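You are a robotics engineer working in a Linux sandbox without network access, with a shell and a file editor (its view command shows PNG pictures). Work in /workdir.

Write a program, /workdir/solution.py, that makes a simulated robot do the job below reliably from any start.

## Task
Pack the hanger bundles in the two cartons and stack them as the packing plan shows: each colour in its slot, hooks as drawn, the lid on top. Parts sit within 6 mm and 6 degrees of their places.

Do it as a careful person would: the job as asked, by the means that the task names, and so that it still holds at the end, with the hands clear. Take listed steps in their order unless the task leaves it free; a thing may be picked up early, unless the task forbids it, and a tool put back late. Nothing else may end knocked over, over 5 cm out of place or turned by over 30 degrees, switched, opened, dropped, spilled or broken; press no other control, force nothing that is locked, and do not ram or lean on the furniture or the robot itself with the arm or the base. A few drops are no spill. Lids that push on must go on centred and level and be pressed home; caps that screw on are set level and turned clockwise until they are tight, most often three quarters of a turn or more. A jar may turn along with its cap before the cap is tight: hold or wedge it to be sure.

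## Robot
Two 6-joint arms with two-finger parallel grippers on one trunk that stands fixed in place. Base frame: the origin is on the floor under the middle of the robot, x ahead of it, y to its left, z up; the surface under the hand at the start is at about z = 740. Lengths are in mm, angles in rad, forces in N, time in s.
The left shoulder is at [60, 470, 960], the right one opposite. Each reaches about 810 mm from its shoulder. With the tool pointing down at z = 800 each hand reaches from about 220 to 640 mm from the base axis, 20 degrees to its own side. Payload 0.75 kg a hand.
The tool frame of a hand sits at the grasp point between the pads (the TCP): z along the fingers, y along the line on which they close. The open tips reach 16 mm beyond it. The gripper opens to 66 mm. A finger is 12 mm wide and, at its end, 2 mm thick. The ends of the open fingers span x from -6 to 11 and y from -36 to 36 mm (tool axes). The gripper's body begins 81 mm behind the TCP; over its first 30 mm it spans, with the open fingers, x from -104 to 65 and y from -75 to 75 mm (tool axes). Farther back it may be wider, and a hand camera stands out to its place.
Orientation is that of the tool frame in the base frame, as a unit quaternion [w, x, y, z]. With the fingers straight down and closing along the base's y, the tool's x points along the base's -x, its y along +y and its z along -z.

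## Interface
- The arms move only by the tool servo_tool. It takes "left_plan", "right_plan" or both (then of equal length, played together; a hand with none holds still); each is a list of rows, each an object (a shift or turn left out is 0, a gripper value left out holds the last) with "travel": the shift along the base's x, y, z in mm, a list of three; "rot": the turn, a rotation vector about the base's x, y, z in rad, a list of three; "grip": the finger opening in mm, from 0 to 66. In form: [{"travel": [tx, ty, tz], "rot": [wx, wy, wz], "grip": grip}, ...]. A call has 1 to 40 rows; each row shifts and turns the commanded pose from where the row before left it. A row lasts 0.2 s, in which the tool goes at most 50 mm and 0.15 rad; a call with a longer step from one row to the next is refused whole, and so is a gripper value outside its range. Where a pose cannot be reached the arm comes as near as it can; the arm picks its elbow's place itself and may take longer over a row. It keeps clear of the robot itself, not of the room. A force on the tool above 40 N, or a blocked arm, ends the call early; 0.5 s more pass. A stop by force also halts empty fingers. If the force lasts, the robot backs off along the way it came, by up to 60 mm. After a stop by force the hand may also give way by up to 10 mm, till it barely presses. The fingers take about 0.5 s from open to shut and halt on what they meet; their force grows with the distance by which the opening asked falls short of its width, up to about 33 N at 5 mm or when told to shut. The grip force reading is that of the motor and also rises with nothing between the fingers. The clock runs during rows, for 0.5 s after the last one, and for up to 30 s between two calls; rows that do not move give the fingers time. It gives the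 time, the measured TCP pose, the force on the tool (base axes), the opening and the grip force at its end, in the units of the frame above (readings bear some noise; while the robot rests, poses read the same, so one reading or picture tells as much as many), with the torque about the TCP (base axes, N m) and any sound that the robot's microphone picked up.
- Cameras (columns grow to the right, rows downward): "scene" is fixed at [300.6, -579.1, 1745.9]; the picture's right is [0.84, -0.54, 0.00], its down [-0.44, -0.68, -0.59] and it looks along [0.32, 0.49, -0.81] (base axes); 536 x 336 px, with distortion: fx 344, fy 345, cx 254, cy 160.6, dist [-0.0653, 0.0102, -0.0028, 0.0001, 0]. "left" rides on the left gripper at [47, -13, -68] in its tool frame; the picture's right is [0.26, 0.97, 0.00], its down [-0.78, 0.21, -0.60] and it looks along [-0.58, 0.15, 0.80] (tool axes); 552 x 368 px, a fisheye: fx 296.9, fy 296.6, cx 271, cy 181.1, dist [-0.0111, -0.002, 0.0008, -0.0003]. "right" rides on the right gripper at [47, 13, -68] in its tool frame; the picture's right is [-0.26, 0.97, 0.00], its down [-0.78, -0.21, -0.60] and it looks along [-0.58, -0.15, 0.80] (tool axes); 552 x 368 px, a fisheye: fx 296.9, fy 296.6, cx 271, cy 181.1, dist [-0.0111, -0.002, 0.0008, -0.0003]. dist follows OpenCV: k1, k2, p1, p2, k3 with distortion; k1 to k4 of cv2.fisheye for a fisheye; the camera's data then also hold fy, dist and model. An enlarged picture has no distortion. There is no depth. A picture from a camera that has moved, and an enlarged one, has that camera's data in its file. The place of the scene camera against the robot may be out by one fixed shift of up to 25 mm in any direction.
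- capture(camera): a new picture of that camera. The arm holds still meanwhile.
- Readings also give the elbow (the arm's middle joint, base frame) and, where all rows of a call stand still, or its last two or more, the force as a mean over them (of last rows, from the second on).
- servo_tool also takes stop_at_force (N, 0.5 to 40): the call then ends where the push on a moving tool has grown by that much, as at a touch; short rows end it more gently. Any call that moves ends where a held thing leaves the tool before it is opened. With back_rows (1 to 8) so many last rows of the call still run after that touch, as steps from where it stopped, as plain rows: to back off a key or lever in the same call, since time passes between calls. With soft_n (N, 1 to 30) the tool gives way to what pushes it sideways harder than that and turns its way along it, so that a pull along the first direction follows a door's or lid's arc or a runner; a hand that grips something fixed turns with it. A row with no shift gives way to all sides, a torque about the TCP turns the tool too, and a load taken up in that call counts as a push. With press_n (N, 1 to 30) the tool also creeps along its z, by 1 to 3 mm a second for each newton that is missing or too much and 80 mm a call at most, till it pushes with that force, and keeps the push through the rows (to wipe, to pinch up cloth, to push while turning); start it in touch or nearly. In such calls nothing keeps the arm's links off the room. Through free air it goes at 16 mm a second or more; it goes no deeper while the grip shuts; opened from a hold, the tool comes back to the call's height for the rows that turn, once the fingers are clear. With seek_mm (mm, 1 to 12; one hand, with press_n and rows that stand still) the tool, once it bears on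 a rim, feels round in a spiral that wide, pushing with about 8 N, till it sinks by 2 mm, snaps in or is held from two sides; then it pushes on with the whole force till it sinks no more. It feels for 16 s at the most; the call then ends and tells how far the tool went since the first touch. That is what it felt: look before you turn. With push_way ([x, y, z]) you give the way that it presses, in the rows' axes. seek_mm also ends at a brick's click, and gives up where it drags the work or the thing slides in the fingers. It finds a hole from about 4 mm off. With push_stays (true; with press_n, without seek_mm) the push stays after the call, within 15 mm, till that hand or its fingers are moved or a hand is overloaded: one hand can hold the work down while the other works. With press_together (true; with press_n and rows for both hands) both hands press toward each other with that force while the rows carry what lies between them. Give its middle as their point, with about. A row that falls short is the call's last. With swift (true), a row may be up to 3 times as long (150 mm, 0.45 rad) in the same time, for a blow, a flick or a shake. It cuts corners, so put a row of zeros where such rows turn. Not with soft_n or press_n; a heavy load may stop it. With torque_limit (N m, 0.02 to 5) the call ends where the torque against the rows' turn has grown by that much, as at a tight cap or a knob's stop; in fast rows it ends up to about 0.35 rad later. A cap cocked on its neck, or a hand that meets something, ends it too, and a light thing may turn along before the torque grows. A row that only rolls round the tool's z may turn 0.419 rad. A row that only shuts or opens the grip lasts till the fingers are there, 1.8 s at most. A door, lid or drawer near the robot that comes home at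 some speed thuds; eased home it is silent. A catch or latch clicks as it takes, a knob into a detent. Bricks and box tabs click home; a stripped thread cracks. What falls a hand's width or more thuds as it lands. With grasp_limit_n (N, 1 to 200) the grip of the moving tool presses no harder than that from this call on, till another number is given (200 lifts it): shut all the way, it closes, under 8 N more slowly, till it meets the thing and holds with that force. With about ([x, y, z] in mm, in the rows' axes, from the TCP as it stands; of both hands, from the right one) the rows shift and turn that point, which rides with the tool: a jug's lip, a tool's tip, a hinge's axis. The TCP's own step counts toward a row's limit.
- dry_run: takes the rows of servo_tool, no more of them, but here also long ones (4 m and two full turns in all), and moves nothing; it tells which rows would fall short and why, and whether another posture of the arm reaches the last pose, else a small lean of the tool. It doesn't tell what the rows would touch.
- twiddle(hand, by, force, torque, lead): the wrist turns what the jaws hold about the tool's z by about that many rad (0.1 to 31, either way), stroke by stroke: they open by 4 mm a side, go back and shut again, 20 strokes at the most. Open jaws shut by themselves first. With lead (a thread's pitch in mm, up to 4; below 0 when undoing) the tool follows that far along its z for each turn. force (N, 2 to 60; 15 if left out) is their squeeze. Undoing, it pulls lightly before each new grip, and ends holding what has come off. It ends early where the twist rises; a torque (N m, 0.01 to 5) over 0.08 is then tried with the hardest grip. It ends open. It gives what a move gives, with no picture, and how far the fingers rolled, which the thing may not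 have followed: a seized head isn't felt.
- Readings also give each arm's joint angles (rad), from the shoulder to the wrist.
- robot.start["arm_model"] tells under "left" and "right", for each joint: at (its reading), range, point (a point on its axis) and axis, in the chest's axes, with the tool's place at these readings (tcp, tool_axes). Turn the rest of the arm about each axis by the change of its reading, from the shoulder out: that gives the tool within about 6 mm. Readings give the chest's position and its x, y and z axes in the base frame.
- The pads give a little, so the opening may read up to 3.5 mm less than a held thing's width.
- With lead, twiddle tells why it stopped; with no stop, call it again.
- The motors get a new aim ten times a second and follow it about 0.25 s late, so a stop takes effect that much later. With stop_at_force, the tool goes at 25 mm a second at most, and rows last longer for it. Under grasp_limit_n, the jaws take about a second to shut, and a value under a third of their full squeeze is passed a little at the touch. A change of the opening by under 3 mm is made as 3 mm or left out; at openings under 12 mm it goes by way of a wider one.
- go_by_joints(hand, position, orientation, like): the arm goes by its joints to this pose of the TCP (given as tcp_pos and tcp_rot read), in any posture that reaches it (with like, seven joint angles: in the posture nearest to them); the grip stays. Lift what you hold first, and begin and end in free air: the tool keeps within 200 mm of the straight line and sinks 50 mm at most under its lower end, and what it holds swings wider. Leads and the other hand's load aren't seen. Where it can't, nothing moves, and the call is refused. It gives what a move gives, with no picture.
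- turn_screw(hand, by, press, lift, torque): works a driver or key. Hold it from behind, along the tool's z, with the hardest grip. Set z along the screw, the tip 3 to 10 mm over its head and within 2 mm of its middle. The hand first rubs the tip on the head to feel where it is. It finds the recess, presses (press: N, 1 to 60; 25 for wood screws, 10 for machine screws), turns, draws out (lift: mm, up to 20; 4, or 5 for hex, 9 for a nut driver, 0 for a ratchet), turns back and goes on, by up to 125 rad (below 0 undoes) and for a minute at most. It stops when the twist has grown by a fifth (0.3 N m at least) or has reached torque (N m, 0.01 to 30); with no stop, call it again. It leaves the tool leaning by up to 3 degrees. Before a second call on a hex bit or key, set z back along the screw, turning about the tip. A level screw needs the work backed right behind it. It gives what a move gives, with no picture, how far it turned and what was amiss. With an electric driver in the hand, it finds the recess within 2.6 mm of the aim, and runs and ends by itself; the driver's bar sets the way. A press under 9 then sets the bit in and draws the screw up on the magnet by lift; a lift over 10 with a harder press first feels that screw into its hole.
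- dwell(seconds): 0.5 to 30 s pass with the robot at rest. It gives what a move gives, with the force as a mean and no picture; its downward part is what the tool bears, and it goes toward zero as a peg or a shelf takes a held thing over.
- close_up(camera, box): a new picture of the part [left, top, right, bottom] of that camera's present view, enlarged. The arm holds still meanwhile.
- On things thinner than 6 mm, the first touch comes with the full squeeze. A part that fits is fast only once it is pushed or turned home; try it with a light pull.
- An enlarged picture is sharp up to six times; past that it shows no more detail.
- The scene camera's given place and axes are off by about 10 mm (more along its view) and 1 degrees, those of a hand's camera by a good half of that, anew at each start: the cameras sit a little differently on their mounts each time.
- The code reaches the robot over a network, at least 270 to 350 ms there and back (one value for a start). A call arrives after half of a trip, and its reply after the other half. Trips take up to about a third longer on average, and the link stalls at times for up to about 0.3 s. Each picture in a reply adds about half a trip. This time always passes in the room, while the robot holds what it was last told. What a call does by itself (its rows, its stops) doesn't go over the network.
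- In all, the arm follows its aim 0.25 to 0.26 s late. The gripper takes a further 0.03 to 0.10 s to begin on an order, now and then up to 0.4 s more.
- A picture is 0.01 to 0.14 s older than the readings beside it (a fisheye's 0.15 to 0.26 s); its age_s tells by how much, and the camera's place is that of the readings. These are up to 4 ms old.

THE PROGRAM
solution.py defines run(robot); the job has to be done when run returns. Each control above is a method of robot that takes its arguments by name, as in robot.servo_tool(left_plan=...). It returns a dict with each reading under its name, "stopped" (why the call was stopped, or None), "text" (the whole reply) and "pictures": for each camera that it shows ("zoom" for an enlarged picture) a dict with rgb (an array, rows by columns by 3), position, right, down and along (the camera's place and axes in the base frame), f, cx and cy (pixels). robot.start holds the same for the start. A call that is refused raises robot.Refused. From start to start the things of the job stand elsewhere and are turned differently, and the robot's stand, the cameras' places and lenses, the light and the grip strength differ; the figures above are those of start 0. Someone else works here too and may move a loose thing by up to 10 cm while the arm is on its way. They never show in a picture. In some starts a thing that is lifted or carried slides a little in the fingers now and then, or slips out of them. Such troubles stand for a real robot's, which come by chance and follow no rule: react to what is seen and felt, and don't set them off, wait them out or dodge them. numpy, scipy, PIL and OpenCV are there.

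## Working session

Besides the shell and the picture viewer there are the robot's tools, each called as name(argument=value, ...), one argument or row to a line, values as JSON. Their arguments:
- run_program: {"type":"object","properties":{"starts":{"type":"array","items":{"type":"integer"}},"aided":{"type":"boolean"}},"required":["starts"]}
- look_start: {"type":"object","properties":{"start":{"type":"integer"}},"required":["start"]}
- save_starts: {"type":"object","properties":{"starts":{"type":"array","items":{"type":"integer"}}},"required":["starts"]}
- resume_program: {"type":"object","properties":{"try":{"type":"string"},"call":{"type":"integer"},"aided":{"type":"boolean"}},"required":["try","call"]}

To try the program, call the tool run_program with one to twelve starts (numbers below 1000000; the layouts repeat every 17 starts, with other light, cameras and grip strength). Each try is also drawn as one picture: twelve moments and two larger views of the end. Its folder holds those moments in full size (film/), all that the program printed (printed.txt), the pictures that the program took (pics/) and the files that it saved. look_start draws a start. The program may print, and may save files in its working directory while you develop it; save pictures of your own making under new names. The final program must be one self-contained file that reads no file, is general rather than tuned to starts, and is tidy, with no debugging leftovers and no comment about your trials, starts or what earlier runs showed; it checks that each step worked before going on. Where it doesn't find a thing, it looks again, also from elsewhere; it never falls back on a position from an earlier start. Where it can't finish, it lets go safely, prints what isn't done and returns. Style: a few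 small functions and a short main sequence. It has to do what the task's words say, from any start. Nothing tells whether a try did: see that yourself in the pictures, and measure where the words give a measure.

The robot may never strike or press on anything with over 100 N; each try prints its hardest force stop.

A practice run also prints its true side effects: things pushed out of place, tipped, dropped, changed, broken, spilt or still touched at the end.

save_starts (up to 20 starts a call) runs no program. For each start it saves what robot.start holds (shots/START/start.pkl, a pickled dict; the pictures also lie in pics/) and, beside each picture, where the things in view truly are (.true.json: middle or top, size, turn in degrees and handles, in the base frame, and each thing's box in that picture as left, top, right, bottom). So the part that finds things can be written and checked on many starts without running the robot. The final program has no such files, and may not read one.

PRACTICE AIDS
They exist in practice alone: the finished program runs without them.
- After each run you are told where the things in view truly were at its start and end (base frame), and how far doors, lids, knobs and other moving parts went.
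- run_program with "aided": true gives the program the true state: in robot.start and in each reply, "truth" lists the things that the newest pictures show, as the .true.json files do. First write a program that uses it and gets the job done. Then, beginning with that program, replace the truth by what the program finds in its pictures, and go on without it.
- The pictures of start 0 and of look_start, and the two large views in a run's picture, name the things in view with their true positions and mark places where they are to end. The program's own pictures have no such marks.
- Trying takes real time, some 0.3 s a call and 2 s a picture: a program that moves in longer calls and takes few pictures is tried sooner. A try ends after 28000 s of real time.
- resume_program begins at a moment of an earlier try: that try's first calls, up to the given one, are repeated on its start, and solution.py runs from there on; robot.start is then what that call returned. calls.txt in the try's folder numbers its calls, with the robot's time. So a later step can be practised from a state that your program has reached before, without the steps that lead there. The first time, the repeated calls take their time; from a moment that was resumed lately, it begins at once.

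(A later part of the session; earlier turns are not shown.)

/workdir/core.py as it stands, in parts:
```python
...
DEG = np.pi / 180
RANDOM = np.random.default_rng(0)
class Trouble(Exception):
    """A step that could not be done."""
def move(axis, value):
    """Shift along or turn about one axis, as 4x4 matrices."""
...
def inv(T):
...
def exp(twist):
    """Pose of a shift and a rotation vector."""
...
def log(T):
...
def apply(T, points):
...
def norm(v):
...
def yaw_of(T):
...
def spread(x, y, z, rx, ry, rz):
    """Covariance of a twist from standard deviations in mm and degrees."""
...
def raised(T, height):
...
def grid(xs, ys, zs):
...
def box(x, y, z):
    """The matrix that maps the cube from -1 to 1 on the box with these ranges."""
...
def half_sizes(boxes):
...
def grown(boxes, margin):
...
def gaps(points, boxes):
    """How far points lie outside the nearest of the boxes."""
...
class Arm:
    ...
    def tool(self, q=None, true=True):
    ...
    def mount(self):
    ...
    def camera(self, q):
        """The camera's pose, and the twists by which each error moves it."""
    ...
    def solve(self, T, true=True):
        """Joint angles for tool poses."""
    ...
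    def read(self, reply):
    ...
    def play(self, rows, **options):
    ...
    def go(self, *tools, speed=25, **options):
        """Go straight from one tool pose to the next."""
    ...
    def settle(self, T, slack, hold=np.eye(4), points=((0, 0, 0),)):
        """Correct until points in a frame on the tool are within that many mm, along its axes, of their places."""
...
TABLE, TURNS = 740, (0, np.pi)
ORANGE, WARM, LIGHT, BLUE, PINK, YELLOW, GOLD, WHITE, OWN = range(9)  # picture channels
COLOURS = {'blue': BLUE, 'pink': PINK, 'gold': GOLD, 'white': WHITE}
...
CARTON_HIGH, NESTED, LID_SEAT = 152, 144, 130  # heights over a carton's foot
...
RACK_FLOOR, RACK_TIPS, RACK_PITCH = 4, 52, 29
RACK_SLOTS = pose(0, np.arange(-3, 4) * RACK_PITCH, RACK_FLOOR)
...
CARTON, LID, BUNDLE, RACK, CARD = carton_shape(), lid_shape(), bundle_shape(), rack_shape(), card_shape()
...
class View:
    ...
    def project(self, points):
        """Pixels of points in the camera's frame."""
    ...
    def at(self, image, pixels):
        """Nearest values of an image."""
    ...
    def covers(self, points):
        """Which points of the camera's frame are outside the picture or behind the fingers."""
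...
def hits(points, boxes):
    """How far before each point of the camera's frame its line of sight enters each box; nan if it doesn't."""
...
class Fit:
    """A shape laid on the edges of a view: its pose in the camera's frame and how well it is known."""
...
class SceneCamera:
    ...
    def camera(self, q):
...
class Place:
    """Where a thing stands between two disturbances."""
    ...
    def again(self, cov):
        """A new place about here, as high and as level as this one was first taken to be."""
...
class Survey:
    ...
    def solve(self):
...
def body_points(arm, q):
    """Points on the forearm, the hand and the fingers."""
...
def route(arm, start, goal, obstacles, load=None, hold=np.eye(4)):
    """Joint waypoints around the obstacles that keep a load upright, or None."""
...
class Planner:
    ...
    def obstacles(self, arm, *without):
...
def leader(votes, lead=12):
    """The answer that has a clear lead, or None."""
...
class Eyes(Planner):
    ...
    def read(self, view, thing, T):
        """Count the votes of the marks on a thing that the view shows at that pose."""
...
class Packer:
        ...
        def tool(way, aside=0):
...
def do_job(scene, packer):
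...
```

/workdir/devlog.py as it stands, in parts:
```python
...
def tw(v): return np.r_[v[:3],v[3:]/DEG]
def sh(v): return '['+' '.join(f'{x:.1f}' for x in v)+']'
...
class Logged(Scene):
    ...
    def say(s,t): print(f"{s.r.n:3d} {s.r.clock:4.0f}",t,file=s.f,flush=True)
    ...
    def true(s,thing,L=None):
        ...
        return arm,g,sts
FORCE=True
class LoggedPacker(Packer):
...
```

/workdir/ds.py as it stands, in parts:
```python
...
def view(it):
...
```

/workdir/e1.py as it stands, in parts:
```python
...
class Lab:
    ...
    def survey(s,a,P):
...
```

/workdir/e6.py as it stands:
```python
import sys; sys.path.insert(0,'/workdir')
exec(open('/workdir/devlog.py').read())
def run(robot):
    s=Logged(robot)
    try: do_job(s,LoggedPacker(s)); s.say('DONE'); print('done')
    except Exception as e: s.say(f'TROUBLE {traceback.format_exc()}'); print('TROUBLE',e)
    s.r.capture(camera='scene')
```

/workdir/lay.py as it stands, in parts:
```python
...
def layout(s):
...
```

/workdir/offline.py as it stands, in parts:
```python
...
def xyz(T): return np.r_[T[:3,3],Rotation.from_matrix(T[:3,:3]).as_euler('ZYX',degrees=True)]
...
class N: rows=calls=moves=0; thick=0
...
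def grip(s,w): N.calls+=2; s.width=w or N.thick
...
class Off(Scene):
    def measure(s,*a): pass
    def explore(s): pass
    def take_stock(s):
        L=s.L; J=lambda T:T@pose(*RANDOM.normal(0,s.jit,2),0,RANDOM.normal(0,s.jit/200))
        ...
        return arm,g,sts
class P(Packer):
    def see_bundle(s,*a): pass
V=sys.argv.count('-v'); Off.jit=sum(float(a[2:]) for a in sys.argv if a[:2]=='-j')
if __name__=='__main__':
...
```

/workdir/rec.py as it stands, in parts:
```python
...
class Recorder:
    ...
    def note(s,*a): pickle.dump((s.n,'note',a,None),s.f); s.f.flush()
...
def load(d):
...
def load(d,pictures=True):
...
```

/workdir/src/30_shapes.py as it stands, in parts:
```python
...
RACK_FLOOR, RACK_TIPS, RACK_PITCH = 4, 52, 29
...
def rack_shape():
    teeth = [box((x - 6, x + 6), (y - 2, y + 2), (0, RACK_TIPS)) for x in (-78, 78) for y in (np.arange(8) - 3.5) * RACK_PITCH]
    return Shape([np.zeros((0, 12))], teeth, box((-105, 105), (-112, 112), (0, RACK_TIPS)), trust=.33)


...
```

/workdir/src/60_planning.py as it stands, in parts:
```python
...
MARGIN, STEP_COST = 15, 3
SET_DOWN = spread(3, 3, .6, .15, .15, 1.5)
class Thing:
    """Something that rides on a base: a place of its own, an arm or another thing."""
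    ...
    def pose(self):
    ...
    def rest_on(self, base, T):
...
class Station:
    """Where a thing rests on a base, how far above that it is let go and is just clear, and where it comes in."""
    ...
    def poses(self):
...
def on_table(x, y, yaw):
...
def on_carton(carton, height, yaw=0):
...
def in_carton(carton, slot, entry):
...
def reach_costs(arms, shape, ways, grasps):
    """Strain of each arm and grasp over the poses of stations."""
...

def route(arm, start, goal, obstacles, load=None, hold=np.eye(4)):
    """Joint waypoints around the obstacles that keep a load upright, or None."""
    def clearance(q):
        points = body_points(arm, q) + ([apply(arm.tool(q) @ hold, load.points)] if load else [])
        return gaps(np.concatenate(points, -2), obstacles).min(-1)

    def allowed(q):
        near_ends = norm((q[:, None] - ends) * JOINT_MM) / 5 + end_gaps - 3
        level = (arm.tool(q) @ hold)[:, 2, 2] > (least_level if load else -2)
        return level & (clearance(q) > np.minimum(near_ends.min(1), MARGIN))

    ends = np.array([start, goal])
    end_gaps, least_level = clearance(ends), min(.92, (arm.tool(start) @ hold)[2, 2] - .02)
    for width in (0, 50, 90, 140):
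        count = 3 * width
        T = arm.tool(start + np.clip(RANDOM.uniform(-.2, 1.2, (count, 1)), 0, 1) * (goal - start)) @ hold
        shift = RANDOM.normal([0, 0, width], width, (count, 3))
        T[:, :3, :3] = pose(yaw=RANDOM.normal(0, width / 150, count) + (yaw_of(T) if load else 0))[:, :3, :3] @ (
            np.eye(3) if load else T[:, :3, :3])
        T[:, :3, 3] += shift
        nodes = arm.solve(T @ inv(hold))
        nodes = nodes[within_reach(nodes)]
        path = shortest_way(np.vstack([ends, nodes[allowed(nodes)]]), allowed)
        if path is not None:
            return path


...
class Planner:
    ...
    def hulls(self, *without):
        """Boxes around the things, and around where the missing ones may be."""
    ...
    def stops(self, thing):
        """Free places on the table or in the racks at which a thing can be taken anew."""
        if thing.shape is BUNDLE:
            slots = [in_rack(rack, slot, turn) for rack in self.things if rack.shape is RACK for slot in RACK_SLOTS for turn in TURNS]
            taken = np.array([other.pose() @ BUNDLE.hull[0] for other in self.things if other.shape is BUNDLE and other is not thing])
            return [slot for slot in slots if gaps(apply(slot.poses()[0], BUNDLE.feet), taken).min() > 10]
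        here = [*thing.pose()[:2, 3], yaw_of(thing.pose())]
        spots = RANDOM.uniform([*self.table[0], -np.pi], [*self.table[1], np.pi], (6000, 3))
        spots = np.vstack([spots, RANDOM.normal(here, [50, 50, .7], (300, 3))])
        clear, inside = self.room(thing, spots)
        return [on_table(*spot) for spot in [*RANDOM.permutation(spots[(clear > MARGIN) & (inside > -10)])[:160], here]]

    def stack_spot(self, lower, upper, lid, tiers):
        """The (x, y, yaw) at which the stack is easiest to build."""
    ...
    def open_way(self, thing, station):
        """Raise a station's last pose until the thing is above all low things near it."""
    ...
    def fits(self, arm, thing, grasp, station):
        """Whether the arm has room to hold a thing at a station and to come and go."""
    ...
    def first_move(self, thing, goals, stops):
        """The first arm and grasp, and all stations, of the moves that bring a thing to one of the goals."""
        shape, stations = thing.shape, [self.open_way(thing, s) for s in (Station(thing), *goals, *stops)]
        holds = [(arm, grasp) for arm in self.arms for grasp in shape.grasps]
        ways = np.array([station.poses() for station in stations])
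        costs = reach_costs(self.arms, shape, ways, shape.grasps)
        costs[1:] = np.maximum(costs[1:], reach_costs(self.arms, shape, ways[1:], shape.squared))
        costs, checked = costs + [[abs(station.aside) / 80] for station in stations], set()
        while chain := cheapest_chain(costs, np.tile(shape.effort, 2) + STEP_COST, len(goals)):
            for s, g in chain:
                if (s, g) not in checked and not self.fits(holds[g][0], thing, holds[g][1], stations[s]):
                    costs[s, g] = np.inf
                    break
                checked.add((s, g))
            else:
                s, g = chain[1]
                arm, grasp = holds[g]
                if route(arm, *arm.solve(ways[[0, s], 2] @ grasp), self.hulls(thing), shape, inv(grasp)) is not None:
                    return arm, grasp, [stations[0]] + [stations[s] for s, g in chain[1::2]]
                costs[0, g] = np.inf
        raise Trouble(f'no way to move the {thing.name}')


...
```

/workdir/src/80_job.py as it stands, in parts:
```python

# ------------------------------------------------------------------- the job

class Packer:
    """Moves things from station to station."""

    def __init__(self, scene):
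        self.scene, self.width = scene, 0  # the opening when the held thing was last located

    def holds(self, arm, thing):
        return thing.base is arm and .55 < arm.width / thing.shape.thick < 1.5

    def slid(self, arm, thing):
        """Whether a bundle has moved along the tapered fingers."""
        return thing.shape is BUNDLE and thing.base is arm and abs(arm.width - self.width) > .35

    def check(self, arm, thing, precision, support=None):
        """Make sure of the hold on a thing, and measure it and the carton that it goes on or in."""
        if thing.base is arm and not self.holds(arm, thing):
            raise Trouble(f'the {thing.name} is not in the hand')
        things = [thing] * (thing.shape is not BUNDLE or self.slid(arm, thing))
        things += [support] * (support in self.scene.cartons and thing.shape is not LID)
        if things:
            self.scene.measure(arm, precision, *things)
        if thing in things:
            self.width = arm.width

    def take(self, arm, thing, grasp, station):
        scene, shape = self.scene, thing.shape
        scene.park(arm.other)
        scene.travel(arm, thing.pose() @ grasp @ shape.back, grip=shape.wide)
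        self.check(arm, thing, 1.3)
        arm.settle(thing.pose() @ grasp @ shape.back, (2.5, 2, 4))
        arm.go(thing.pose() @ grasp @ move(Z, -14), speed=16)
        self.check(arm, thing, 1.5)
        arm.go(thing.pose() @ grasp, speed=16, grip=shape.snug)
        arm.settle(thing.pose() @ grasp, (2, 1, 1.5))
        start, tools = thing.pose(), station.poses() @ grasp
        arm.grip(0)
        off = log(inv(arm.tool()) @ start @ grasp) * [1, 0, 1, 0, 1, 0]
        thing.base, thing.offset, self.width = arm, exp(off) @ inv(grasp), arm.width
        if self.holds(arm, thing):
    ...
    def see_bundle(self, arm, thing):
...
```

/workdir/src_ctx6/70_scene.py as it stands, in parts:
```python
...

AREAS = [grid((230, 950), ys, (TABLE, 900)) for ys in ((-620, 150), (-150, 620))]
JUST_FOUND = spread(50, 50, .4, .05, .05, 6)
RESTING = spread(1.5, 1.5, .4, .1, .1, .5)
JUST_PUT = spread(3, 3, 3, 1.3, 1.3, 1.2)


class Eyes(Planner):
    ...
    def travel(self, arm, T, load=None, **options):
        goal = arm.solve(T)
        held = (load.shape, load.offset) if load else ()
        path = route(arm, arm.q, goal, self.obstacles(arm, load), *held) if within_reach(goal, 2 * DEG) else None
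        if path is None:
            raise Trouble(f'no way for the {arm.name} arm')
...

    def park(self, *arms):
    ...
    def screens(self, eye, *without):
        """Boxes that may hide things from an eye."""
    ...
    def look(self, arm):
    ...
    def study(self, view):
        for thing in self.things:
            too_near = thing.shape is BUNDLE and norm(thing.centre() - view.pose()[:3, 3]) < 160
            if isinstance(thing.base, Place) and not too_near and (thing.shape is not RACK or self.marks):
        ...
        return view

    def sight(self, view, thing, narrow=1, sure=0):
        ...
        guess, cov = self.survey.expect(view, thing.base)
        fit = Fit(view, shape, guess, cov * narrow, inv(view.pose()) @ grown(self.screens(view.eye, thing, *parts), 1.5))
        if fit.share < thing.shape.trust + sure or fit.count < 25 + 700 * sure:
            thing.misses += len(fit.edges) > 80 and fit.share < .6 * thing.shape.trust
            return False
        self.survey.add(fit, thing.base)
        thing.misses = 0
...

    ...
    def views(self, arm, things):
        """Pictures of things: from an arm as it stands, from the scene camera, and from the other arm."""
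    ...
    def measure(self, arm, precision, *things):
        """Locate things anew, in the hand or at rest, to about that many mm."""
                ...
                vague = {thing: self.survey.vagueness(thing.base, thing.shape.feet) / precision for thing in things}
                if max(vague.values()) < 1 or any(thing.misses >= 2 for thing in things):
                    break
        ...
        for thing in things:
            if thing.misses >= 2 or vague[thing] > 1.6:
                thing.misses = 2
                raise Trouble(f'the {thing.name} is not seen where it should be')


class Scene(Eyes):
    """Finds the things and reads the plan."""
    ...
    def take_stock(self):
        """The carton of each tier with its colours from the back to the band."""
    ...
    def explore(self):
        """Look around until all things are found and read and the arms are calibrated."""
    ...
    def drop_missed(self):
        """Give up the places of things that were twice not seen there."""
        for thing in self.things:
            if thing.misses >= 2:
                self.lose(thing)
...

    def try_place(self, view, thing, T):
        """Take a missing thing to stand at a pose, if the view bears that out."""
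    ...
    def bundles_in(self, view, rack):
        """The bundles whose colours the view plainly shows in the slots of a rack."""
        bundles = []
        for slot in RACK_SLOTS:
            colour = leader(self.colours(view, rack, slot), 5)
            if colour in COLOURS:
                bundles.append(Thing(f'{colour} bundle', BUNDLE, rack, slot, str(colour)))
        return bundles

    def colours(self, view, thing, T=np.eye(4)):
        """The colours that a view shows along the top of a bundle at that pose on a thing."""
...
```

```bash
cd /workdir && cat > sub.py <<'E'
def sub(p,*pairs):
    s=open(p).read()
    for a,b in pairs:
        assert s.count(a)==1,(p,a,s.count(a)); s=s.replace(a,b)
    open(p,'w').write(s)
E
python3 - <<'E'
from sub import sub
sub('src/30_shapes.py',("box((-105, 105), (-112, 112), (0, RACK_TIPS))","box((-92, 92), (-112, 112), (0, RACK_TIPS))"))
sub('src/60_planning.py',
("""        here = [*thing.pose()[:2, 3], yaw_of(thing.pose())]
        spots = RANDOM.uniform([*self.table[0], -np.pi], [*self.table[1], np.pi], (6000, 3))
        spots = np.vstack([spots, RANDOM.normal(here, [50, 50, .7], (300, 3))])
        clear, inside = self.room(thing, spots)
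        return [on_table(*spot) for spot in [*RANDOM.permutation(spots[(clear > MARGIN) & (inside > -10)])[:160], here]]
""","""        spots, best = RANDOM.uniform([*self.table[0], -np.pi], [*self.table[1], np.pi], (900, 3)), np.full(900, -np.inf)
        for step in np.geomspace(40, 3, 30):
            tried = RANDOM.normal(spots, [step, step, step / 150])
            room = np.minimum(*(self.room(thing, tried) - np.c_[[MARGIN, -10]]))
            better = (room > best) & (best < 0)
            spots[better], best[better] = tried[better], room[better]
        here = *thing.pose()[:2, 3], yaw_of(thing.pose())
        return [on_table(*spot) for spot in [*spots[best > 0][:250], here]]
"""))
E
python3 build.py e6.py; export OMP_NUM_THREADS=1; python3 t47.py | cut -c1-300 | tail -2;  python3 offline.py 7 -v | cut -c1-130
```

```text
 [ 984.8  452. ]]
855 148 332 11 138 11
   yellow: right tilt 32 roll 0 at [-136.   11.] -> stop [ 355. -540.  740.   -2.] aside 0 up 20,20 (5.7s)
no way for the right arm: trying again
   yellow: right tilt 18 roll 0 at [-136.    8.] -> stop [ 360. -539.  740.   -1.] aside 0 up 20,20 (2.2s)
no way for the right arm: trying again
   yellow: right tilt 18 roll 0 at [  8. -90.] -> stop [ 578. -213.  740.  -89.] aside 0 up 20,20 (0.4s)
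   yellow: right tilt 0 roll 0 at [136.   3.] -> GOAL [ 629. -230.  740. -170.] aside 0 up 20,72 (0.4s)
   green: right tilt 0 roll 0 at [136.   3.] -> GOAL [ 629. -230.  883. -170.] aside 0 up 20,26 (0.7s)
   lid: left tilt 35 roll 0 at [3. 0.] -> stop [421. -48. 740.   7.] aside 0 up 20,20 (0.7s)
   lid: right tilt 47 roll 0 at [2. 0.] -> GOAL [ 629. -230. 1013.   10.] aside 0 up 20,40 (0.5s)
7 ok 26s rows 1929 calls 354 moves 25
```

```bash
cd /workdir && cat > t48.py <<'E'
import sys; sys.argv=['x','-v']
from offline import *
import core
class R: start=pickle.load(open('shots/7/start.pkl','rb'))
class O(Off):
    def travel(s,arm,T,load=None,**k):
        try: Off.travel(s,arm,T,load,**k)
        except Trouble:
            goal=arm.solve(T); held=(load.shape,load.offset) if load else (); ob=s.obstacles(arm,load)
            print('FAIL',load and load.name,arm.q/DEG,goal/DEG,xyz(arm.tool()),xyz(T),[route(arm,arm.q,goal,ob,*held) is not None for _ in range(6)],[[round(float(gaps(p,ob).min())) for p in body_points(arm,q)] for q in(arm.q,goal)]); raise SystemExit
s=O(R); s.L=layout(7); do_job(s,P(s))
E
export OMP_NUM_THREADS=1; python3 t48.py | cut -c1-400
```

```text
   yellow: right tilt 32 roll 0 at [-136.   11.] -> stop [ 355. -540.  740.   -2.] aside 0 up 20,20 (5.7s)
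FAIL yellow [ 27.   43.7  59.   32.6  70.8 -83.3] [ -45.9  -12.   142.8   23.4   74.  -145.5] [ 523.8 -119.9  900.2  -79.    32.   180. ] [ 218.8 -524.2  900.2  -91.9   32.  -180. ] [True, True, False, True, False, False] [[105, 68, 71], [64, 8, 38]]
```

```bash
cd /workdir && python3 - <<'E'
from sub import sub
sub('src/60_planning.py',
("def route(arm, start, goal, obstacles, load=None, hold=np.eye(4)):","def route(arm, start, goal, obstacles, load=None, hold=np.eye(4), rounds=1):"),
("    for width in (0, 50, 90, 140):","    for width in (0,) + (50, 90, 140) * rounds:"),
("""        costs, checked = costs + [[abs(station.aside) / 80] for station in stations], set()
""","""        detours = norm(ways[:, 0, :2, 3] - ways[0, 0, :2, 3]) / 800 + [abs(station.aside) / 80 for station in stations]
        costs, checked = costs + detours[:, None], set()
"""))
sub('src/70_scene.py',
("self.obstacles(arm, load), *held) if","self.obstacles(arm, load), *held, rounds=5) if"),
("JUST_FOUND = spread(50, 50, .4, .05, .05, 6)","JUST_FOUND = spread(50, 50, .4, .05, .05, 12)"),
("""        fit = Fit(view, shape, guess, cov * narrow, inv(view.pose()) @ grown(self.screens(view.eye, thing, *parts), 1.5))
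        if fit.share < thing.shape.trust + sure or fit.count < 25 + 700 * sure:
            thing.misses += len(fit.edges) > 80 and fit.share < .6 * thing.shape.trust
            return False
""","""        cov = cov * narrow + RESTING * (thing.shape is RACK)
        fit = Fit(view, shape, guess, cov, inv(view.pose()) @ grown(self.screens(view.eye, thing, *parts), 1.5))
        if fit.share < thing.shape.trust + sure or fit.count < 25 + 700 * sure:
            thing.misses += len(fit.edges) > 80 and fit.share < .6 * thing.shape.trust
            if len(fit.edges) > 80 and thing.base not in self.survey.spans:
                thing.base.doubt = thing.base.doubt / 3  # search more widely next time
            return False
"""),
("""                if max(vague.values()) < 1 or any(thing.misses >= 2 for thing in things):""","""                if max(vague.values()) < 1 or any(thing.misses >= LOST for thing in things):"""),
("""            if thing.misses >= 2 or vague[thing] > 1.6:
                thing.misses = 2
""","""            if thing.misses >= LOST or vague[thing] > 1.6:
                thing.misses = LOST
"""),
("""        \"\"\"Give up the places of things that were twice not seen there.\"\"\"
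        for thing in self.things:
            if thing.misses >= 2:""","""        for thing in self.things:
            if thing.misses >= LOST:"""),
("JUST_PUT = spread(3, 3, 3, 1.3, 1.3, 1.2)\n","JUST_PUT = spread(3, 3, 3, 1.3, 1.3, 1.2)\nLOST = 3  # views in a row that must miss a thing before its place is given up\n"),
("""        \"\"\"The bundles whose colours the view plainly shows in the slots of a rack.\"\"\"
        bundles = []
        for slot in RACK_SLOTS:
            colour = leader(self.colours(view, rack, slot), 5)
            if colour in COLOURS:
                bundles.append(Thing(f'{colour} bundle', BUNDLE, rack, slot, str(colour)))
        return bundles
""","""        \"\"\"Centre a rack on the seven slots in a row that most surely show bundles, and give these.\"\"\"
        row = [leader(self.colours(view, rack, pose(0, k * RACK_PITCH, RACK_FLOOR)), 5) for k in range(-5, 6)]
        first = np.convolve([SURENESS.get(colour, 0) for colour in row], np.ones(7), 'valid').argmax()
        rack.base = Place(rack.pose() @ move(Y, (first - 2) * RACK_PITCH), JUST_FOUND)
        return [Thing(f'{colour} bundle', BUNDLE, rack, slot, str(colour))
                for slot, colour in zip(RACK_SLOTS, row[first:]) if colour in COLOURS]
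"""),
("AREAS = [","SURENESS = {'blue': 1, 'pink': 1, 'gold': .6, None: .5, 'white': .3}  # card looks golden and the table white\nAREAS = ["))
E
sed -n '/def discover/,/def bundles_in/p' src/70_scene.py | head -5; grep -n "try rack" runs/017_start36/log.txt | head -30 | cut -c1-120
```

```text
    def discover(self, view):
        self.study(view)
        search = Search(view) if self.missing else None
        for thing in self.missing:
            others = np.array([other.pose() for other in self.things] + [pose()])
8:  3    7     try rack [396.3 391.5 740.   96.4]  +rac 0.51/419
9:  3    7     try rack [ 352.6 -307.2  740.    87.4]  +rac 0.65/177
65:109  260     try rack [366.7 402.4 740.   98.6]  +rac 0.53/427
97:157  392     try rack [ 376.8 -295.5  740.    89.3]  +rac 0.62/736
117:191  477     try rack [367.5 402.5 740.   98.4]  +rac 0.53/427
149:239  606     try rack [ 377.1 -296.2  740.    89.5]  +rac 0.58/924
```

```bash
cd /workdir && python3 - <<'E'
from sub import sub
sub('src/60_planning.py',
("""        here = *thing.pose()[:2, 3], yaw_of(thing.pose())
        return [on_table(*spot) for spot in [*spots[best > 0][:250], here]]
""","""        x, y, z = thing.pose()[:3, 3]
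        return [on_table(*spot) for spot in [*spots[best > 0][:250]] + [(x, y, yaw_of(thing.pose()))] * int(z < TABLE + 5)]
"""))
sub('src/70_scene.py',
("""        for thing in self.missing:
            others =""","""        for thing in self.missing:
            if thing.shape is BUNDLE:
                self.find_in_rack(view, thing)
                continue
            others ="""),
("""    def try_place(self""","""    def find_in_rack(self, view, bundle):
        \"\"\"Take a lost bundle to be in the nearest free slot that shows its colour.\"\"\"
        for slot in sorted(self.stops(bundle), key=lambda slot: norm(log(inv(bundle.pose()) @ slot.poses()[0]) * [1, 1, 0, 0, 0, 50])):
            if leader(self.colours(view, slot.base, slot.rest), 5) == bundle.colour:
                bundle.base, bundle.offset, bundle.misses = slot.base, slot.rest, 0
                self.missing = [other for other in self.missing if other is not bundle]
                return

    def confirm(self, arm, bundle):
        \"\"\"Look until a bundle's colour shows in its slot.\"\"\"
        seen = any(leader(self.colours(view, bundle), 3) == bundle.colour for view in self.views(arm, [bundle]))
        self.park(arm.other)
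        if not seen:
            bundle.misses = LOST
            raise Trouble(f'the {bundle.name} is not in its slot')

    def try_place(self"""))
open('src/80_job.py','w').write('''

# ------------------------------------------------------------------- the job

SKIN = np.vstack([apply(T, grid(np.linspace(-1, 1, 2 + int(half_sizes(T)[0])), np.linspace(-.9, .9, 13), (-1, 1)))
                  for T in BUNDLE.boxes])


class Grip:
    """How a bundle sits in the tapered fingers: their opening, and the stripes of its hangers in the hand's camera."""

    def __init__(self, view, bundle):
        T = inv(view.pose()) @ bundle.pose()
        points = apply(T, SKIN)
        seen = ~view.covers(points) & ~(hits(points, T @ BUNDLE.boxes) > 2).any(0) & (norm(points) < 135)
        hook = SKIN[:, 2] > 84
        self.parts = [view.project(points[part]) for part in (seen & hook, seen & ~hook) if part.sum() > 20]
        self.width, self.pattern = view.eye.width, self.stripes(view)

    def stripes(self, view):
        slope = cv2.Sobel(cv2.GaussianBlur(np.log(view.channels[..., LIGHT] + .02), (1, 5), 0), -1, 1, 0) / 8
        slope /= np.sqrt(cv2.blur(slope ** 2, (15, 15)) + 1e-4)
        return [values / norm(values) for values in (view.at(slope, pixels) for pixels in self.parts)]

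    def kept(self, view):
        return abs(view.eye.width - self.width) < .35 and all(a @ b > .5 for a, b in zip(self.pattern, self.stripes(view)))


class Packer:
    """Moves things from station to station."""

    def __init__(self, scene):
        self.scene, self.grip, self.located = scene, None, False

    def holds(self, arm, thing):
        return thing.base is arm and .55 < arm.width / thing.shape.thick < 1.5

    def steady(self, arm, thing):
        """Make sure that a thing is in the hand, and tell whether it still sits there as it was located."""
        if not self.holds(arm, thing):
            raise Trouble(f'the {thing.name} is not in the hand')
        if thing.shape is BUNDLE:
            view = self.scene.look(arm)
            self.located &= self.grip is None or self.grip.kept(view)
            self.grip = Grip(view, thing)
        return self.located

    def locate(self, arm, thing, precision):
        """Measure a carton or the lid; a bundle is known from its rack."""
        if thing.shape is not BUNDLE:
            self.scene.measure(arm, precision, thing)

    def take(self, arm, thing, grasp, station):
        scene, shape = self.scene, thing.shape
        scene.park(arm.other)
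        scene.travel(arm, thing.pose() @ grasp @ shape.back, grip=shape.wide)
        self.locate(arm, thing, 1.3)
        arm.settle(thing.pose() @ grasp @ shape.back, (2.5, 2, 4))
        arm.go(thing.pose() @ grasp @ move(Z, -14), speed=16)
        self.locate(arm, thing, 1.5)
        arm.go(thing.pose() @ grasp, speed=16, grip=shape.snug)
        arm.settle(thing.pose() @ grasp, (2, 1, 1.5))
        start, tools = thing.pose(), station.poses() @ grasp
        arm.grip(0)
        off = log(inv(arm.tool()) @ start @ grasp) * [1, 0, 1, 0, 1, 0]
        thing.base, thing.offset, self.grip, self.located = arm, exp(off) @ inv(grasp), None, True
        self.steady(arm, thing)
        arm.go(tools[1], raised(tools[2], 130 * abs(grasp[2, 1])))
        self.steady(arm, thing)
        self.locate(arm, thing, 2.5)

    def put(self, arm, thing, station):
        scene, shape, exact = self.scene, thing.shape, station.base in self.scene.cartons
        if exact and shape is LID:
            scene.measure(arm, 1, station.base)  # before the lid hides it
        scene.travel(arm, station.poses()[2] @ inv(thing.offset), thing)
        for aside in (0, 0, 0, 1.5, -1.5, 0):
            things = [thing] * (not self.steady(arm, thing) or shape is not BUNDLE)
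            things += [station.base] * (exact and shape is not LID)
            if things:
                scene.measure(arm, (1.3 if shape is BUNDLE else .9) if exact else 2.5, *things)
            self.located = True
            tools = station.poses() @ move(Y, aside) @ inv(thing.offset)
            if self.insert(arm, thing, *tools) or not self.holds(arm, thing):
                return self.release(arm, thing, station)
            arm.go(raised(arm.tool(), max(0, (tools[1] - arm.tool())[2, 3])), tools[2])
            self.located = False
        raise Trouble(f'the {thing.name} does not go in')

    def insert(self, arm, thing, bottom, hover, top):
        """Whether a thing goes down to its place without standing on something or moving in the fingers."""
        with suppress(Trouble):
            arm.settle(top, (1.5, 3, 5), thing.offset, thing.shape.feet)
            if self.lower(arm, thing, top, hover, 50):
                arm.settle(hover, (1.5 if thing.shape is BUNDLE else .9, .9, 2.5), thing.offset, thing.shape.feet)
                return self.steady(arm, thing) and self.lower(arm, thing, hover, bottom, 19) and self.steady(arm, thing)
        return False

    def lower(self, arm, thing, top, bottom, stage):
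        """Go down in stages of at most that many mm; False where the hand lags behind."""
        for target in np.linspace(top, bottom, 2 + int((top - bottom)[2, 3] / stage))[1:]:
            arm.go(target, speed=stage / 2)
            if ((arm.tool() - target) @ thing.offset)[2, 3] > 4 + stage / 12:
                return False
        return True

    def release(self, arm, thing, station):
        """Let go, draw back and see that the thing sits in its place."""
        scene, shape, hold, stacked = self.scene, thing.shape, thing.offset, isinstance(station.base, Thing)
        arm.grip(shape.loose)
        rest = station.base.pose() @ station.rest
        thing.rest_on(station.base if shape is BUNDLE else Place(rest, JUST_PUT if stacked else SET_DOWN), rest)
        arm.go(arm.tool() @ shape.back)
        if shape is BUNDLE:
            arm.grip(0)
            if arm.width > shape.thick / 2:
                thing.base, thing.offset, self.located = arm, hold, False
                raise Trouble(f'the {thing.name} hung on a finger')
            return scene.confirm(arm, thing)
        scene.measure(arm, 1.3, thing, *[station.base] * (stacked and shape is CARTON))
        if stacked and (abs(apply(inv(station.base.pose() @ station.rest) @ thing.pose(), shape.feet) - shape.feet) > (5, 5, 4)).any():
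            thing.rest_on(Place(thing.pose(), RESTING), thing.pose())
            raise Trouble(f'the {thing.name} is not seated')

    def put_aside(self, thing, stops):
        """Put a thing that is still held on one of the stops."""
        scene, arm, grasp = self.scene, thing.base, inv(thing.offset)
        ways = np.array([stop.poses() for stop in stops])
        costs = reach_costs([arm], thing.shape, ways, grasp[None])[:, 0] + norm((ways[:, 0] - thing.pose())[:, :3, 3]) / 800
        usable = (stops[i] for i in np.argsort(costs) if costs[i] < np.inf and scene.fits(arm, thing, grasp, stops[i]))
        for stop in islice(usable, 3):
            with suppress(Trouble):
                if self.holds(arm, thing):
                    arm.go(scene.open_way(thing, Station(thing, hover=0)).poses()[2] @ inv(thing.offset))
                    self.put(arm, thing, scene.open_way(thing, stop))

    def let_go(self):
        """Set down what is held, open the hands and draw them back from the things."""
        for arm in self.scene.arms:
            for thing in self.scene.things:
                if self.holds(arm, thing):
                    arm.play([{'travel': [0, 0, -10]}] * 40, stop_at_force=12)
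                if thing.base is arm:
                    thing.rest_on(Place(thing.pose(), RESTING), thing.pose())
                    thing.misses = LOST
            if arm.width < BUNDLE.loose:
                arm.grip(BUNDLE.wide)
            if gaps(arm.tool()[:3, 3], self.scene.hulls()) < 10:
                with suppress(Trouble):
                    arm.go(arm.tool() @ CARTON.back)

    def bring(self, thing, goals):
        """Move a thing, by way of stops if need be, until it is in one of the goals."""
        scene, later = self.scene, []
        for _ in range(10):
            scene.explore()
            stops = later[:-1] + scene.stops(thing)
            try:
                arm, grasp, (start, station, *later) = scene.first_move(thing, goals, stops)
                self.take(arm, thing, grasp, start)
                self.put(arm, thing, station)
                if station in goals:
                    return
            except Trouble as trouble:
                print(f'{trouble}: trying again')
                if thing.base in scene.arms and stops:
                    self.put_aside(thing, stops)
                self.let_go()
        raise Trouble(f'the {thing.name} is not in its place')

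    def pack(self, carton, bundles):
        shoulder = self.scene.arms[int(bundles[0].pose()[1, 3] < 0)].links[:3]
        slots = list(range(7))[::1 if apply(inv(carton.pose()), [shoulder])[0, 1] < 0 else -1]
        for i, slot in enumerate(slots):
            self.bring(bundles[slot], [in_carton(carton, slot, entry) for entry in slots[i:]])

    def stack(self, lower, upper):
        self.bring(upper, [on_carton(lower, NESTED)])
        upper.base = upper.base.again(RESTING)
        lower.rest_on(upper, lower.pose())


def share_out(plan, racks, bundles):
    """The bundles for the slots of each carton, from the rack that suits it best."""
    tiers, left = [], list(bundles)
    for colours in plan:
        rack = max(racks, key=lambda rack: (Counter(colours) & Counter(b.colour for b in left if b.base is rack)).total())
        tiers.append([])
        for colour in colours:
            tiers[-1].append(max((b for b in left if b.colour == colour), key=lambda b: b.base is rack))
            left.remove(tiers[-1][-1])
    return tiers


def do_job(scene, packer, to_do):
    """Do the steps in their order and strike each from the list."""
    tiers = share_out(scene.take_stock(), scene.racks, scene.bundles())
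    lower, upper = scene.cartons
    packer.bring(lower, [on_table(*scene.stack_spot(lower, upper, scene.lid, tiers))])
    packer.pack(lower, tiers[0])
    to_do.pop(0)
    packer.stack(lower, upper)
    to_do.pop(0)
    packer.pack(upper, tiers[1])
    to_do.pop(0)
    packer.bring(scene.lid, [on_carton(upper, LID_SEAT, turn) for turn in TURNS])
    to_do.pop(0)


def run(robot):
    scene = Scene(robot)
    packer = Packer(scene)
    to_do = ['packing the lower carton', 'stacking the cartons', 'packing the upper carton', 'putting the lid on']
    try:
        do_job(scene, packer, to_do)
    except (Trouble, robot.Refused) as trouble:
        print(f'Not done: {", ".join(to_do)} ({trouble})')
        packer.let_go()
    for arm in scene.arms:
        with suppress(Trouble):
            scene.park(arm)
''')
s=open('devlog.py').read()
s=s[:s.index('FORCE=True')]+'''
_Grip=Grip
class Grip(_Grip):
    out=''
    def kept(g,view):
        ok=_Grip.kept(g,view); Grip.out+=f" {'' if ok else '!'}"+'/'.join(f'{100*a@b:.0f}' for a,b in zip(g.pattern,g.stripes(view)))+(f'(w{view.eye.width})' if abs(view.eye.width-g.width)>.25 else ''); return ok
SPOIL=0
class LoggedPacker(Packer):
    count=0
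    def locate(p,arm,thing,precision): p.scene.tag={1.3:'before',1.5:'near',2.5:'held'}[precision]; Packer.locate(p,arm,thing,precision)
    def put(p,arm,thing,station): p.scene.tag='over'; p.tries=0; Packer.put(p,arm,thing,station)
    def steady(p,arm,thing):
        s=p.scene; was=p.located; ok=Packer.steady(p,arm,thing)
        if thing.shape is BUNDLE:
            s.r.note('grip',thing.colour,arm.name,arm.mount(),thing.offset,arm.width,s.true(thing)[1])
            if was and not ok: s.say(f'  !! SLID{Grip.out} {s.true(thing)[1]}'); Grip.out=''
        return ok
    def insert(p,arm,thing,bottom,hover,top):
        s=p.scene; p.tries+=1; p.count+=p.tries==1
        if thing.shape is BUNDLE: s.say(f'  over w {arm.width} {s.true(thing)[1]}')
        if SPOIL and thing.shape is BUNDLE and p.tries==1 and p.count%SPOIL==0:
            D=pose(0,RANDOM.choice([-1.6,1.6]),0,RANDOM.choice([-1.3,1.3])*DEG); bottom,hover=(T@thing.offset@D@inv(thing.offset) for T in(bottom,hover)); s.say('  spoilt')
        ok=Packer.insert(p,arm,thing,bottom,hover,top)
        if not ok or Grip.out: s.say(f"  {'in' if ok else '!! NOT IN'}{Grip.out}"); Grip.out=''
        return ok
    def lower(p,arm,thing,hover,rest,stage):
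        s=p.scene; e0=apply(inv(hover@thing.offset)@thing.pose(),thing.shape.feet)-thing.shape.feet
        try: ok=Packer.lower(p,arm,thing,hover,rest,stage)
        except Trouble as t: s.say(f'  !! {t}'); raise
        e=log(inv(rest@thing.offset)@thing.pose())
        if stage<30 or not ok or abs(e[2])>5: s.say(f"  {'down' if ok else '!! STANDS'}{stage} from {sh(abs(e0).max(0))} to {sh(tw(e))} w {arm.width} f {s.r.last[arm.name+'_force']} {s.true(thing)[1]}")
        return ok
    def release(p,arm,thing,station):
        s=p.scene; s.tag='after'; n=s.r.n; Packer.release(p,arm,thing,station)
        if thing.shape is BUNDLE: s.say(f'  after {s.r.n-n} calls {s.true(thing)[1]}')
    def put_aside(p,thing,stops): p.scene.say(f'!!! ASIDE {sys.exc_info()[1]} {p.scene.true(thing)[1]}'); Packer.put_aside(p,thing,stops)
    def let_go(p): p.scene.say(f'!!! RECOVER {sys.exc_info()[1]} widths {[a.width for a in p.scene.arms]}'); Packer.let_go(p)
'''
open('devlog.py','w').write(s)
open('e6.py','w').write('''import sys; sys.path.insert(0,'/workdir')
exec(open('/workdir/devlog.py').read())
def run(robot):
    s=Logged(robot); p=LoggedPacker(s)
    try: do_job(s,p,[0]*4); s.park(*s.arms); s.say('DONE'); print('done')
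    except Exception as e: s.say(f'TROUBLE {traceback.format_exc()}'); print('TROUBLE',e)
    s.r.capture(camera='scene')
''')
sub('offline.py',("class P(Packer):\n    def see_bundle(s,*a): pass","class P(Packer):\n    def steady(s,*a): return True\n    def release(s,*a): N.thick=0; Packer.release(s,*a)"),("do_job(s,P(s))","do_job(s,P(s),[0]*4)"),("    def explore(s): pass","    def explore(s): pass\n    def confirm(s,*a): pass"))
sub('devlog.py',("SPOIL=0","SPOIL=4"))
E
python3 build.py e6.py; export OMP_NUM_THREADS=1; (python3 offline.py 0 1 2 3 4 5 6 7 8 -j2 > /tmp/o1.txt 2>&1 &  python3 offline.py 9 10 11 12 13 14 15 16 -j2 > /tmp/o2.txt 2>&1; wait); cat /tmp/o1.txt /tmp/o2.txt | cut -c1-130
```

```text
0 ok 16s rows 1401 calls 288 moves 19
1 ok 27s rows 1534 calls 306 moves 20
2 ok 18s rows 1571 calls 276 moves 18
3 ok 17s rows 1517 calls 264 moves 17
4 ok 18s rows 1319 calls 264 moves 17
5 ok 15s rows 1465 calls 294 moves 19
6 ok 16s rows 1371 calls 276 moves 18
7 ok 10s rows 1823 calls 360 moves 23
8 ok 16s rows 1585 calls 275 moves 18
9 ok 14s rows 1428 calls 295 moves 19
no way for the left arm: trying again
10 ok 40s rows 1386 calls 277 moves 18
11 ok 18s rows 1582 calls 276 moves 18
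12 ok 14s rows 1316 calls 264 moves 17
13 ok 18s rows 1420 calls 287 moves 19
14 ok 15s rows 1318 calls 264 moves 17
15 ok 16s rows 1538 calls 263 moves 17
16 ok 11s rows 1318 calls 264 moves 17
```

run_program(
  starts=[12,23,36,37],
  aided=true,
)

```text
start 12: the program ran to its end; ended at 2179 s after 1286 calls; force stops 1, the hardest at 64 N; side effects: none; picture: runs/018_start12/film.png
truly, at the start (base frame, mm): yellow banded carton middle [566.0, 101.0, 816.0], turned 80.0 degrees; green banded carton middle [668.0, -238.0, 816.0], turned -60.0 degrees; carton lid middle [606.0, 447.0, 765.0], turned -84.0 degrees; gold hanger bundle middle [346.0, -233.0, 808.0], turned -98.0 degrees; gold hanger bundle middle [328.0, 404.0, 808.0], turned -84.0 degrees; white hanger bundle middle [432.0, -246.0, 808.0], turned -98.0 degrees; white hanger bundle middle [415.0, 413.0, 808.0], turned 96.0 degrees; pink hanger bundle middle [270.0, 397.0, 808.0], turned -84.0 degrees; blue hanger bundle middle [288.0, -225.0, 808.0], turned -98.0 degrees; blue hanger bundle middle [403.0, -242.0, 808.0], turned -98.0 degrees; white hanger bundle middle [357.0, 407.0, 808.0], turned -84.0 degrees; pink hanger bundle middle [461.0, -250.0, 808.0], turned -98.0 degrees; pink hanger bundle middle [443.0, 416.0, 808.0], turned -84.0 degrees; gold hanger bundle middle [299.0, 400.0, 808.0], turned 96.0 degrees; gold hanger bundle middle [375.0, -238.0, 808.0], turned 82.0 degrees; blue hanger bundle middle [386.0, 410.0, 808.0], turned -84.0 degrees
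truly, at the end (base frame, mm): yellow banded carton middle [333.0, 54.0, 816.0], turned -88.0 degrees; green banded carton middle [334.0, 53.0, 960.0], turned -88.0 degrees; carton lid middle [606.0, 447.0, 765.0], turned -84.0 degrees; gold hanger bundle middle [283.0, 366.0, 820.0], turned 102.0 degrees; white hanger bundle middle [407.0, 53.0, 961.0], turned -88.0 degrees; pink hanger bundle middle [266.0, 397.0, 808.0], turned -84.0 degrees; white hanger bundle middle [356.0, 407.0, 808.0], turned -84.0 degrees; pink hanger bundle middle [443.0, 416.0, 808.0], turned -84.0 degrees; gold hanger bundle middle [299.0, 401.0, 808.0], turned 96.0 degrees; blue hanger bundle middle [378.0, 47.0, 997.0], turned -97.0 degrees; bundle holder middle [357.0, 407.0, 766.0], turned -84.0 degrees
the gold bundle does not go in: trying again
the gold bundle does not go in: trying again
the gold bundle does not go in: trying again
the gold bundle does not go in: trying again
the gold bundle does not go in: trying again
the gold bundle does not go in: trying again
the gold bundle does not go in: trying again
the gold bundle does not go in: trying again
the left arm was stopped: stopped in row 3 (left hand): the force on the tool passed its limit at 64 N (the readings are from after the stop); the commanded pose is now the measured one: trying again
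the gold bundle is not in the hand: trying again
TROUBLE the gold bundle is not in its place

start 23: the program ran to its end; ended at 930 s after 580 calls; force stops 2, the hardest at 40 N; side effects: none; picture: runs/018_start23/film.png
truly, at the start (base frame, mm): yellow banded carton middle [537.0, 116.0, 816.0], turned -14.0 degrees; green banded carton middle [755.0, -236.0, 816.0], turned -59.0 degrees; carton lid middle [705.0, 433.0, 765.0], turned -91.0 degrees; gold hanger bundle middle [409.0, -195.0, 808.0], turned -96.0 degrees; gold hanger bundle middle [427.0, 415.0, 808.0], turned -97.0 degrees; white hanger bundle middle [495.0, -205.0, 808.0], turned -96.0 degrees; white hanger bundle middle [514.0, 404.0, 808.0], turned 83.0 degrees; pink hanger bundle middle [370.0, 422.0, 808.0], turned -97.0 degrees; blue hanger bundle middle [351.0, -189.0, 808.0], turned -96.0 degrees; blue hanger bundle middle [466.0, -202.0, 808.0], turned -96.0 degrees; white hanger bundle middle [456.0, 411.0, 808.0], turned -97.0 degrees; pink hanger bundle middle [524.0, -208.0, 808.0], turned -96.0 degrees; pink hanger bundle middle [543.0, 400.0, 808.0], turned -97.0 degrees; gold hanger bundle middle [399.0, 418.0, 808.0], turned 83.0 degrees; gold hanger bundle middle [438.0, -198.0, 808.0], turned 84.0 degrees; blue hanger bundle middle [485.0, 408.0, 808.0], turned -97.0 degrees
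truly, at the end (base frame, mm): yellow banded carton middle [408.0, 99.0, 816.0], turned -95.0 degrees; green banded carton middle [408.0, 98.0, 960.0], turned -95.0 degrees; carton lid middle [408.0, 99.0, 1039.0], turned -96.0 degrees; bundle holder middle [456.0, 411.0, 766.0], turned -97.0 degrees
the lower carton is not seen where it should be: trying again
the right arm was stopped: stopped in row 4 (right hand): the force on the tool passed its limit at 40 N (the readings are from after the stop); the commanded pose is now the measured one: trying again
done

start 36: the program ran to its end; ended at 961 s after 558 calls; force stops 0; side effects: none; picture: runs/018_start36/film.png
truly, at the start (base frame, mm): yellow banded carton middle [460.0, 22.0, 816.0], turned 168.0 degrees; green banded carton middle [752.0, -280.0, 816.0], turned 154.0 degrees; carton lid middle [589.0, 387.0, 765.0], turned -91.0 degrees; gold hanger bundle middle [352.0, -293.0, 808.0], turned -90.0 degrees; gold hanger bundle middle [311.0, 397.0, 808.0], turned -82.0 degrees; white hanger bundle middle [439.0, -294.0, 808.0], turned -90.0 degrees; white hanger bundle middle [397.0, 410.0, 808.0], turned 98.0 degrees; pink hanger bundle middle [253.0, 388.0, 808.0], turned -82.0 degrees; blue hanger bundle middle [294.0, -293.0, 808.0], turned -90.0 degrees; blue hanger bundle middle [410.0, -293.0, 808.0], turned -90.0 degrees; white hanger bundle middle [339.0, 401.0, 808.0], turned -82.0 degrees; pink hanger bundle middle [468.0, -294.0, 808.0], turned -90.0 degrees; pink hanger bundle middle [426.0, 414.0, 808.0], turned -82.0 degrees; gold hanger bundle middle [282.0, 393.0, 808.0], turned 98.0 degrees; gold hanger bundle middle [381.0, -293.0, 808.0], turned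 90.0 degrees; blue hanger bundle middle [368.0, 406.0, 808.0], turned -82.0 degrees
truly, at the end (base frame, mm): yellow banded carton middle [310.0, 47.0, 816.0], turned 91.0 degrees; green banded carton middle [310.0, 47.0, 960.0], turned 91.0 degrees; carton lid middle [310.0, 46.0, 1039.0], turned -89.0 degrees; bundle holder middle [339.0, 401.0, 766.0], turned -82.0 degrees; bundle holder middle [381.0, -293.0, 766.0], turned -90.0 degrees
the upper carton is not seen where it should be: trying again
done

start 37: the program ran to its end; ended at 361 s after 139 calls; force stops 0; side effects: none; picture: runs/018_start37/film.png
truly, at the start (base frame, mm): yellow banded carton middle [456.0, 11.0, 816.0], turned -171.0 degrees; green banded carton middle [615.0, -340.0, 816.0], turned -103.0 degrees; carton lid middle [605.0, 307.0, 765.0], turned -96.0 degrees; gold hanger bundle middle [320.0, -321.0, 808.0], turned -85.0 degrees; gold hanger bundle middle [318.0, 327.0, 808.0], turned -100.0 degrees; white hanger bundle middle [407.0, -313.0, 808.0], turned -85.0 degrees; white hanger bundle middle [404.0, 311.0, 808.0], turned 80.0 degrees; pink hanger bundle middle [261.0, 337.0, 808.0], turned -100.0 degrees; blue hanger bundle middle [262.0, -326.0, 808.0], turned -85.0 degrees; blue hanger bundle middle [378.0, -316.0, 808.0], turned -85.0 degrees; white hanger bundle middle [347.0, 321.0, 808.0], turned -100.0 degrees; pink hanger bundle middle [436.0, -310.0, 808.0], turned -85.0 degrees; pink hanger bundle middle [432.0, 306.0, 808.0], turned -100.0 degrees; gold hanger bundle middle [290.0, 332.0, 808.0], turned 80.0 degrees; gold hanger bundle middle [349.0, -318.0, 808.0], turned 95.0 degrees; blue hanger bundle middle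 [375.0, 316.0, 808.0], turned -100.0 degrees
truly, at the end (base frame, mm): yellow banded carton middle [456.0, 11.0, 816.0], turned -171.0 degrees; green banded carton middle [615.0, -340.0, 816.0], turned -103.0 degrees; carton lid middle [605.0, 307.0, 765.0], turned -96.0 degrees; gold hanger bundle middle [320.0, -321.0, 808.0], turned -85.0 degrees; gold hanger bundle middle [318.0, 327.0, 808.0], turned -100.0 degrees; white hanger bundle middle [407.0, -313.0, 808.0], turned -85.0 degrees; white hanger bundle middle [404.0, 311.0, 808.0], turned 80.0 degrees; pink hanger bundle middle [261.0, 337.0, 808.0], turned -100.0 degrees; blue hanger bundle middle [262.0, -326.0, 808.0], turned -85.0 degrees; blue hanger bundle middle [378.0, -316.0, 808.0], turned -85.0 degrees; white hanger bundle middle [347.0, 321.0, 808.0], turned -100.0 degrees; pink hanger bundle middle [436.0, -310.0, 808.0], turned -85.0 degrees; pink hanger bundle middle [432.0, 306.0, 808.0], turned -100.0 degrees; gold hanger bundle middle [290.0, 332.0, 808.0], turned 80.0 degrees; gold hanger bundle middle [349.0, -318.0, 808.0], turned 95.0 degrees; blue hanger bundle middle [375.0, 316.0, 808.0], turned -100.0 degrees
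TROUBLE cannot make out the rack
```

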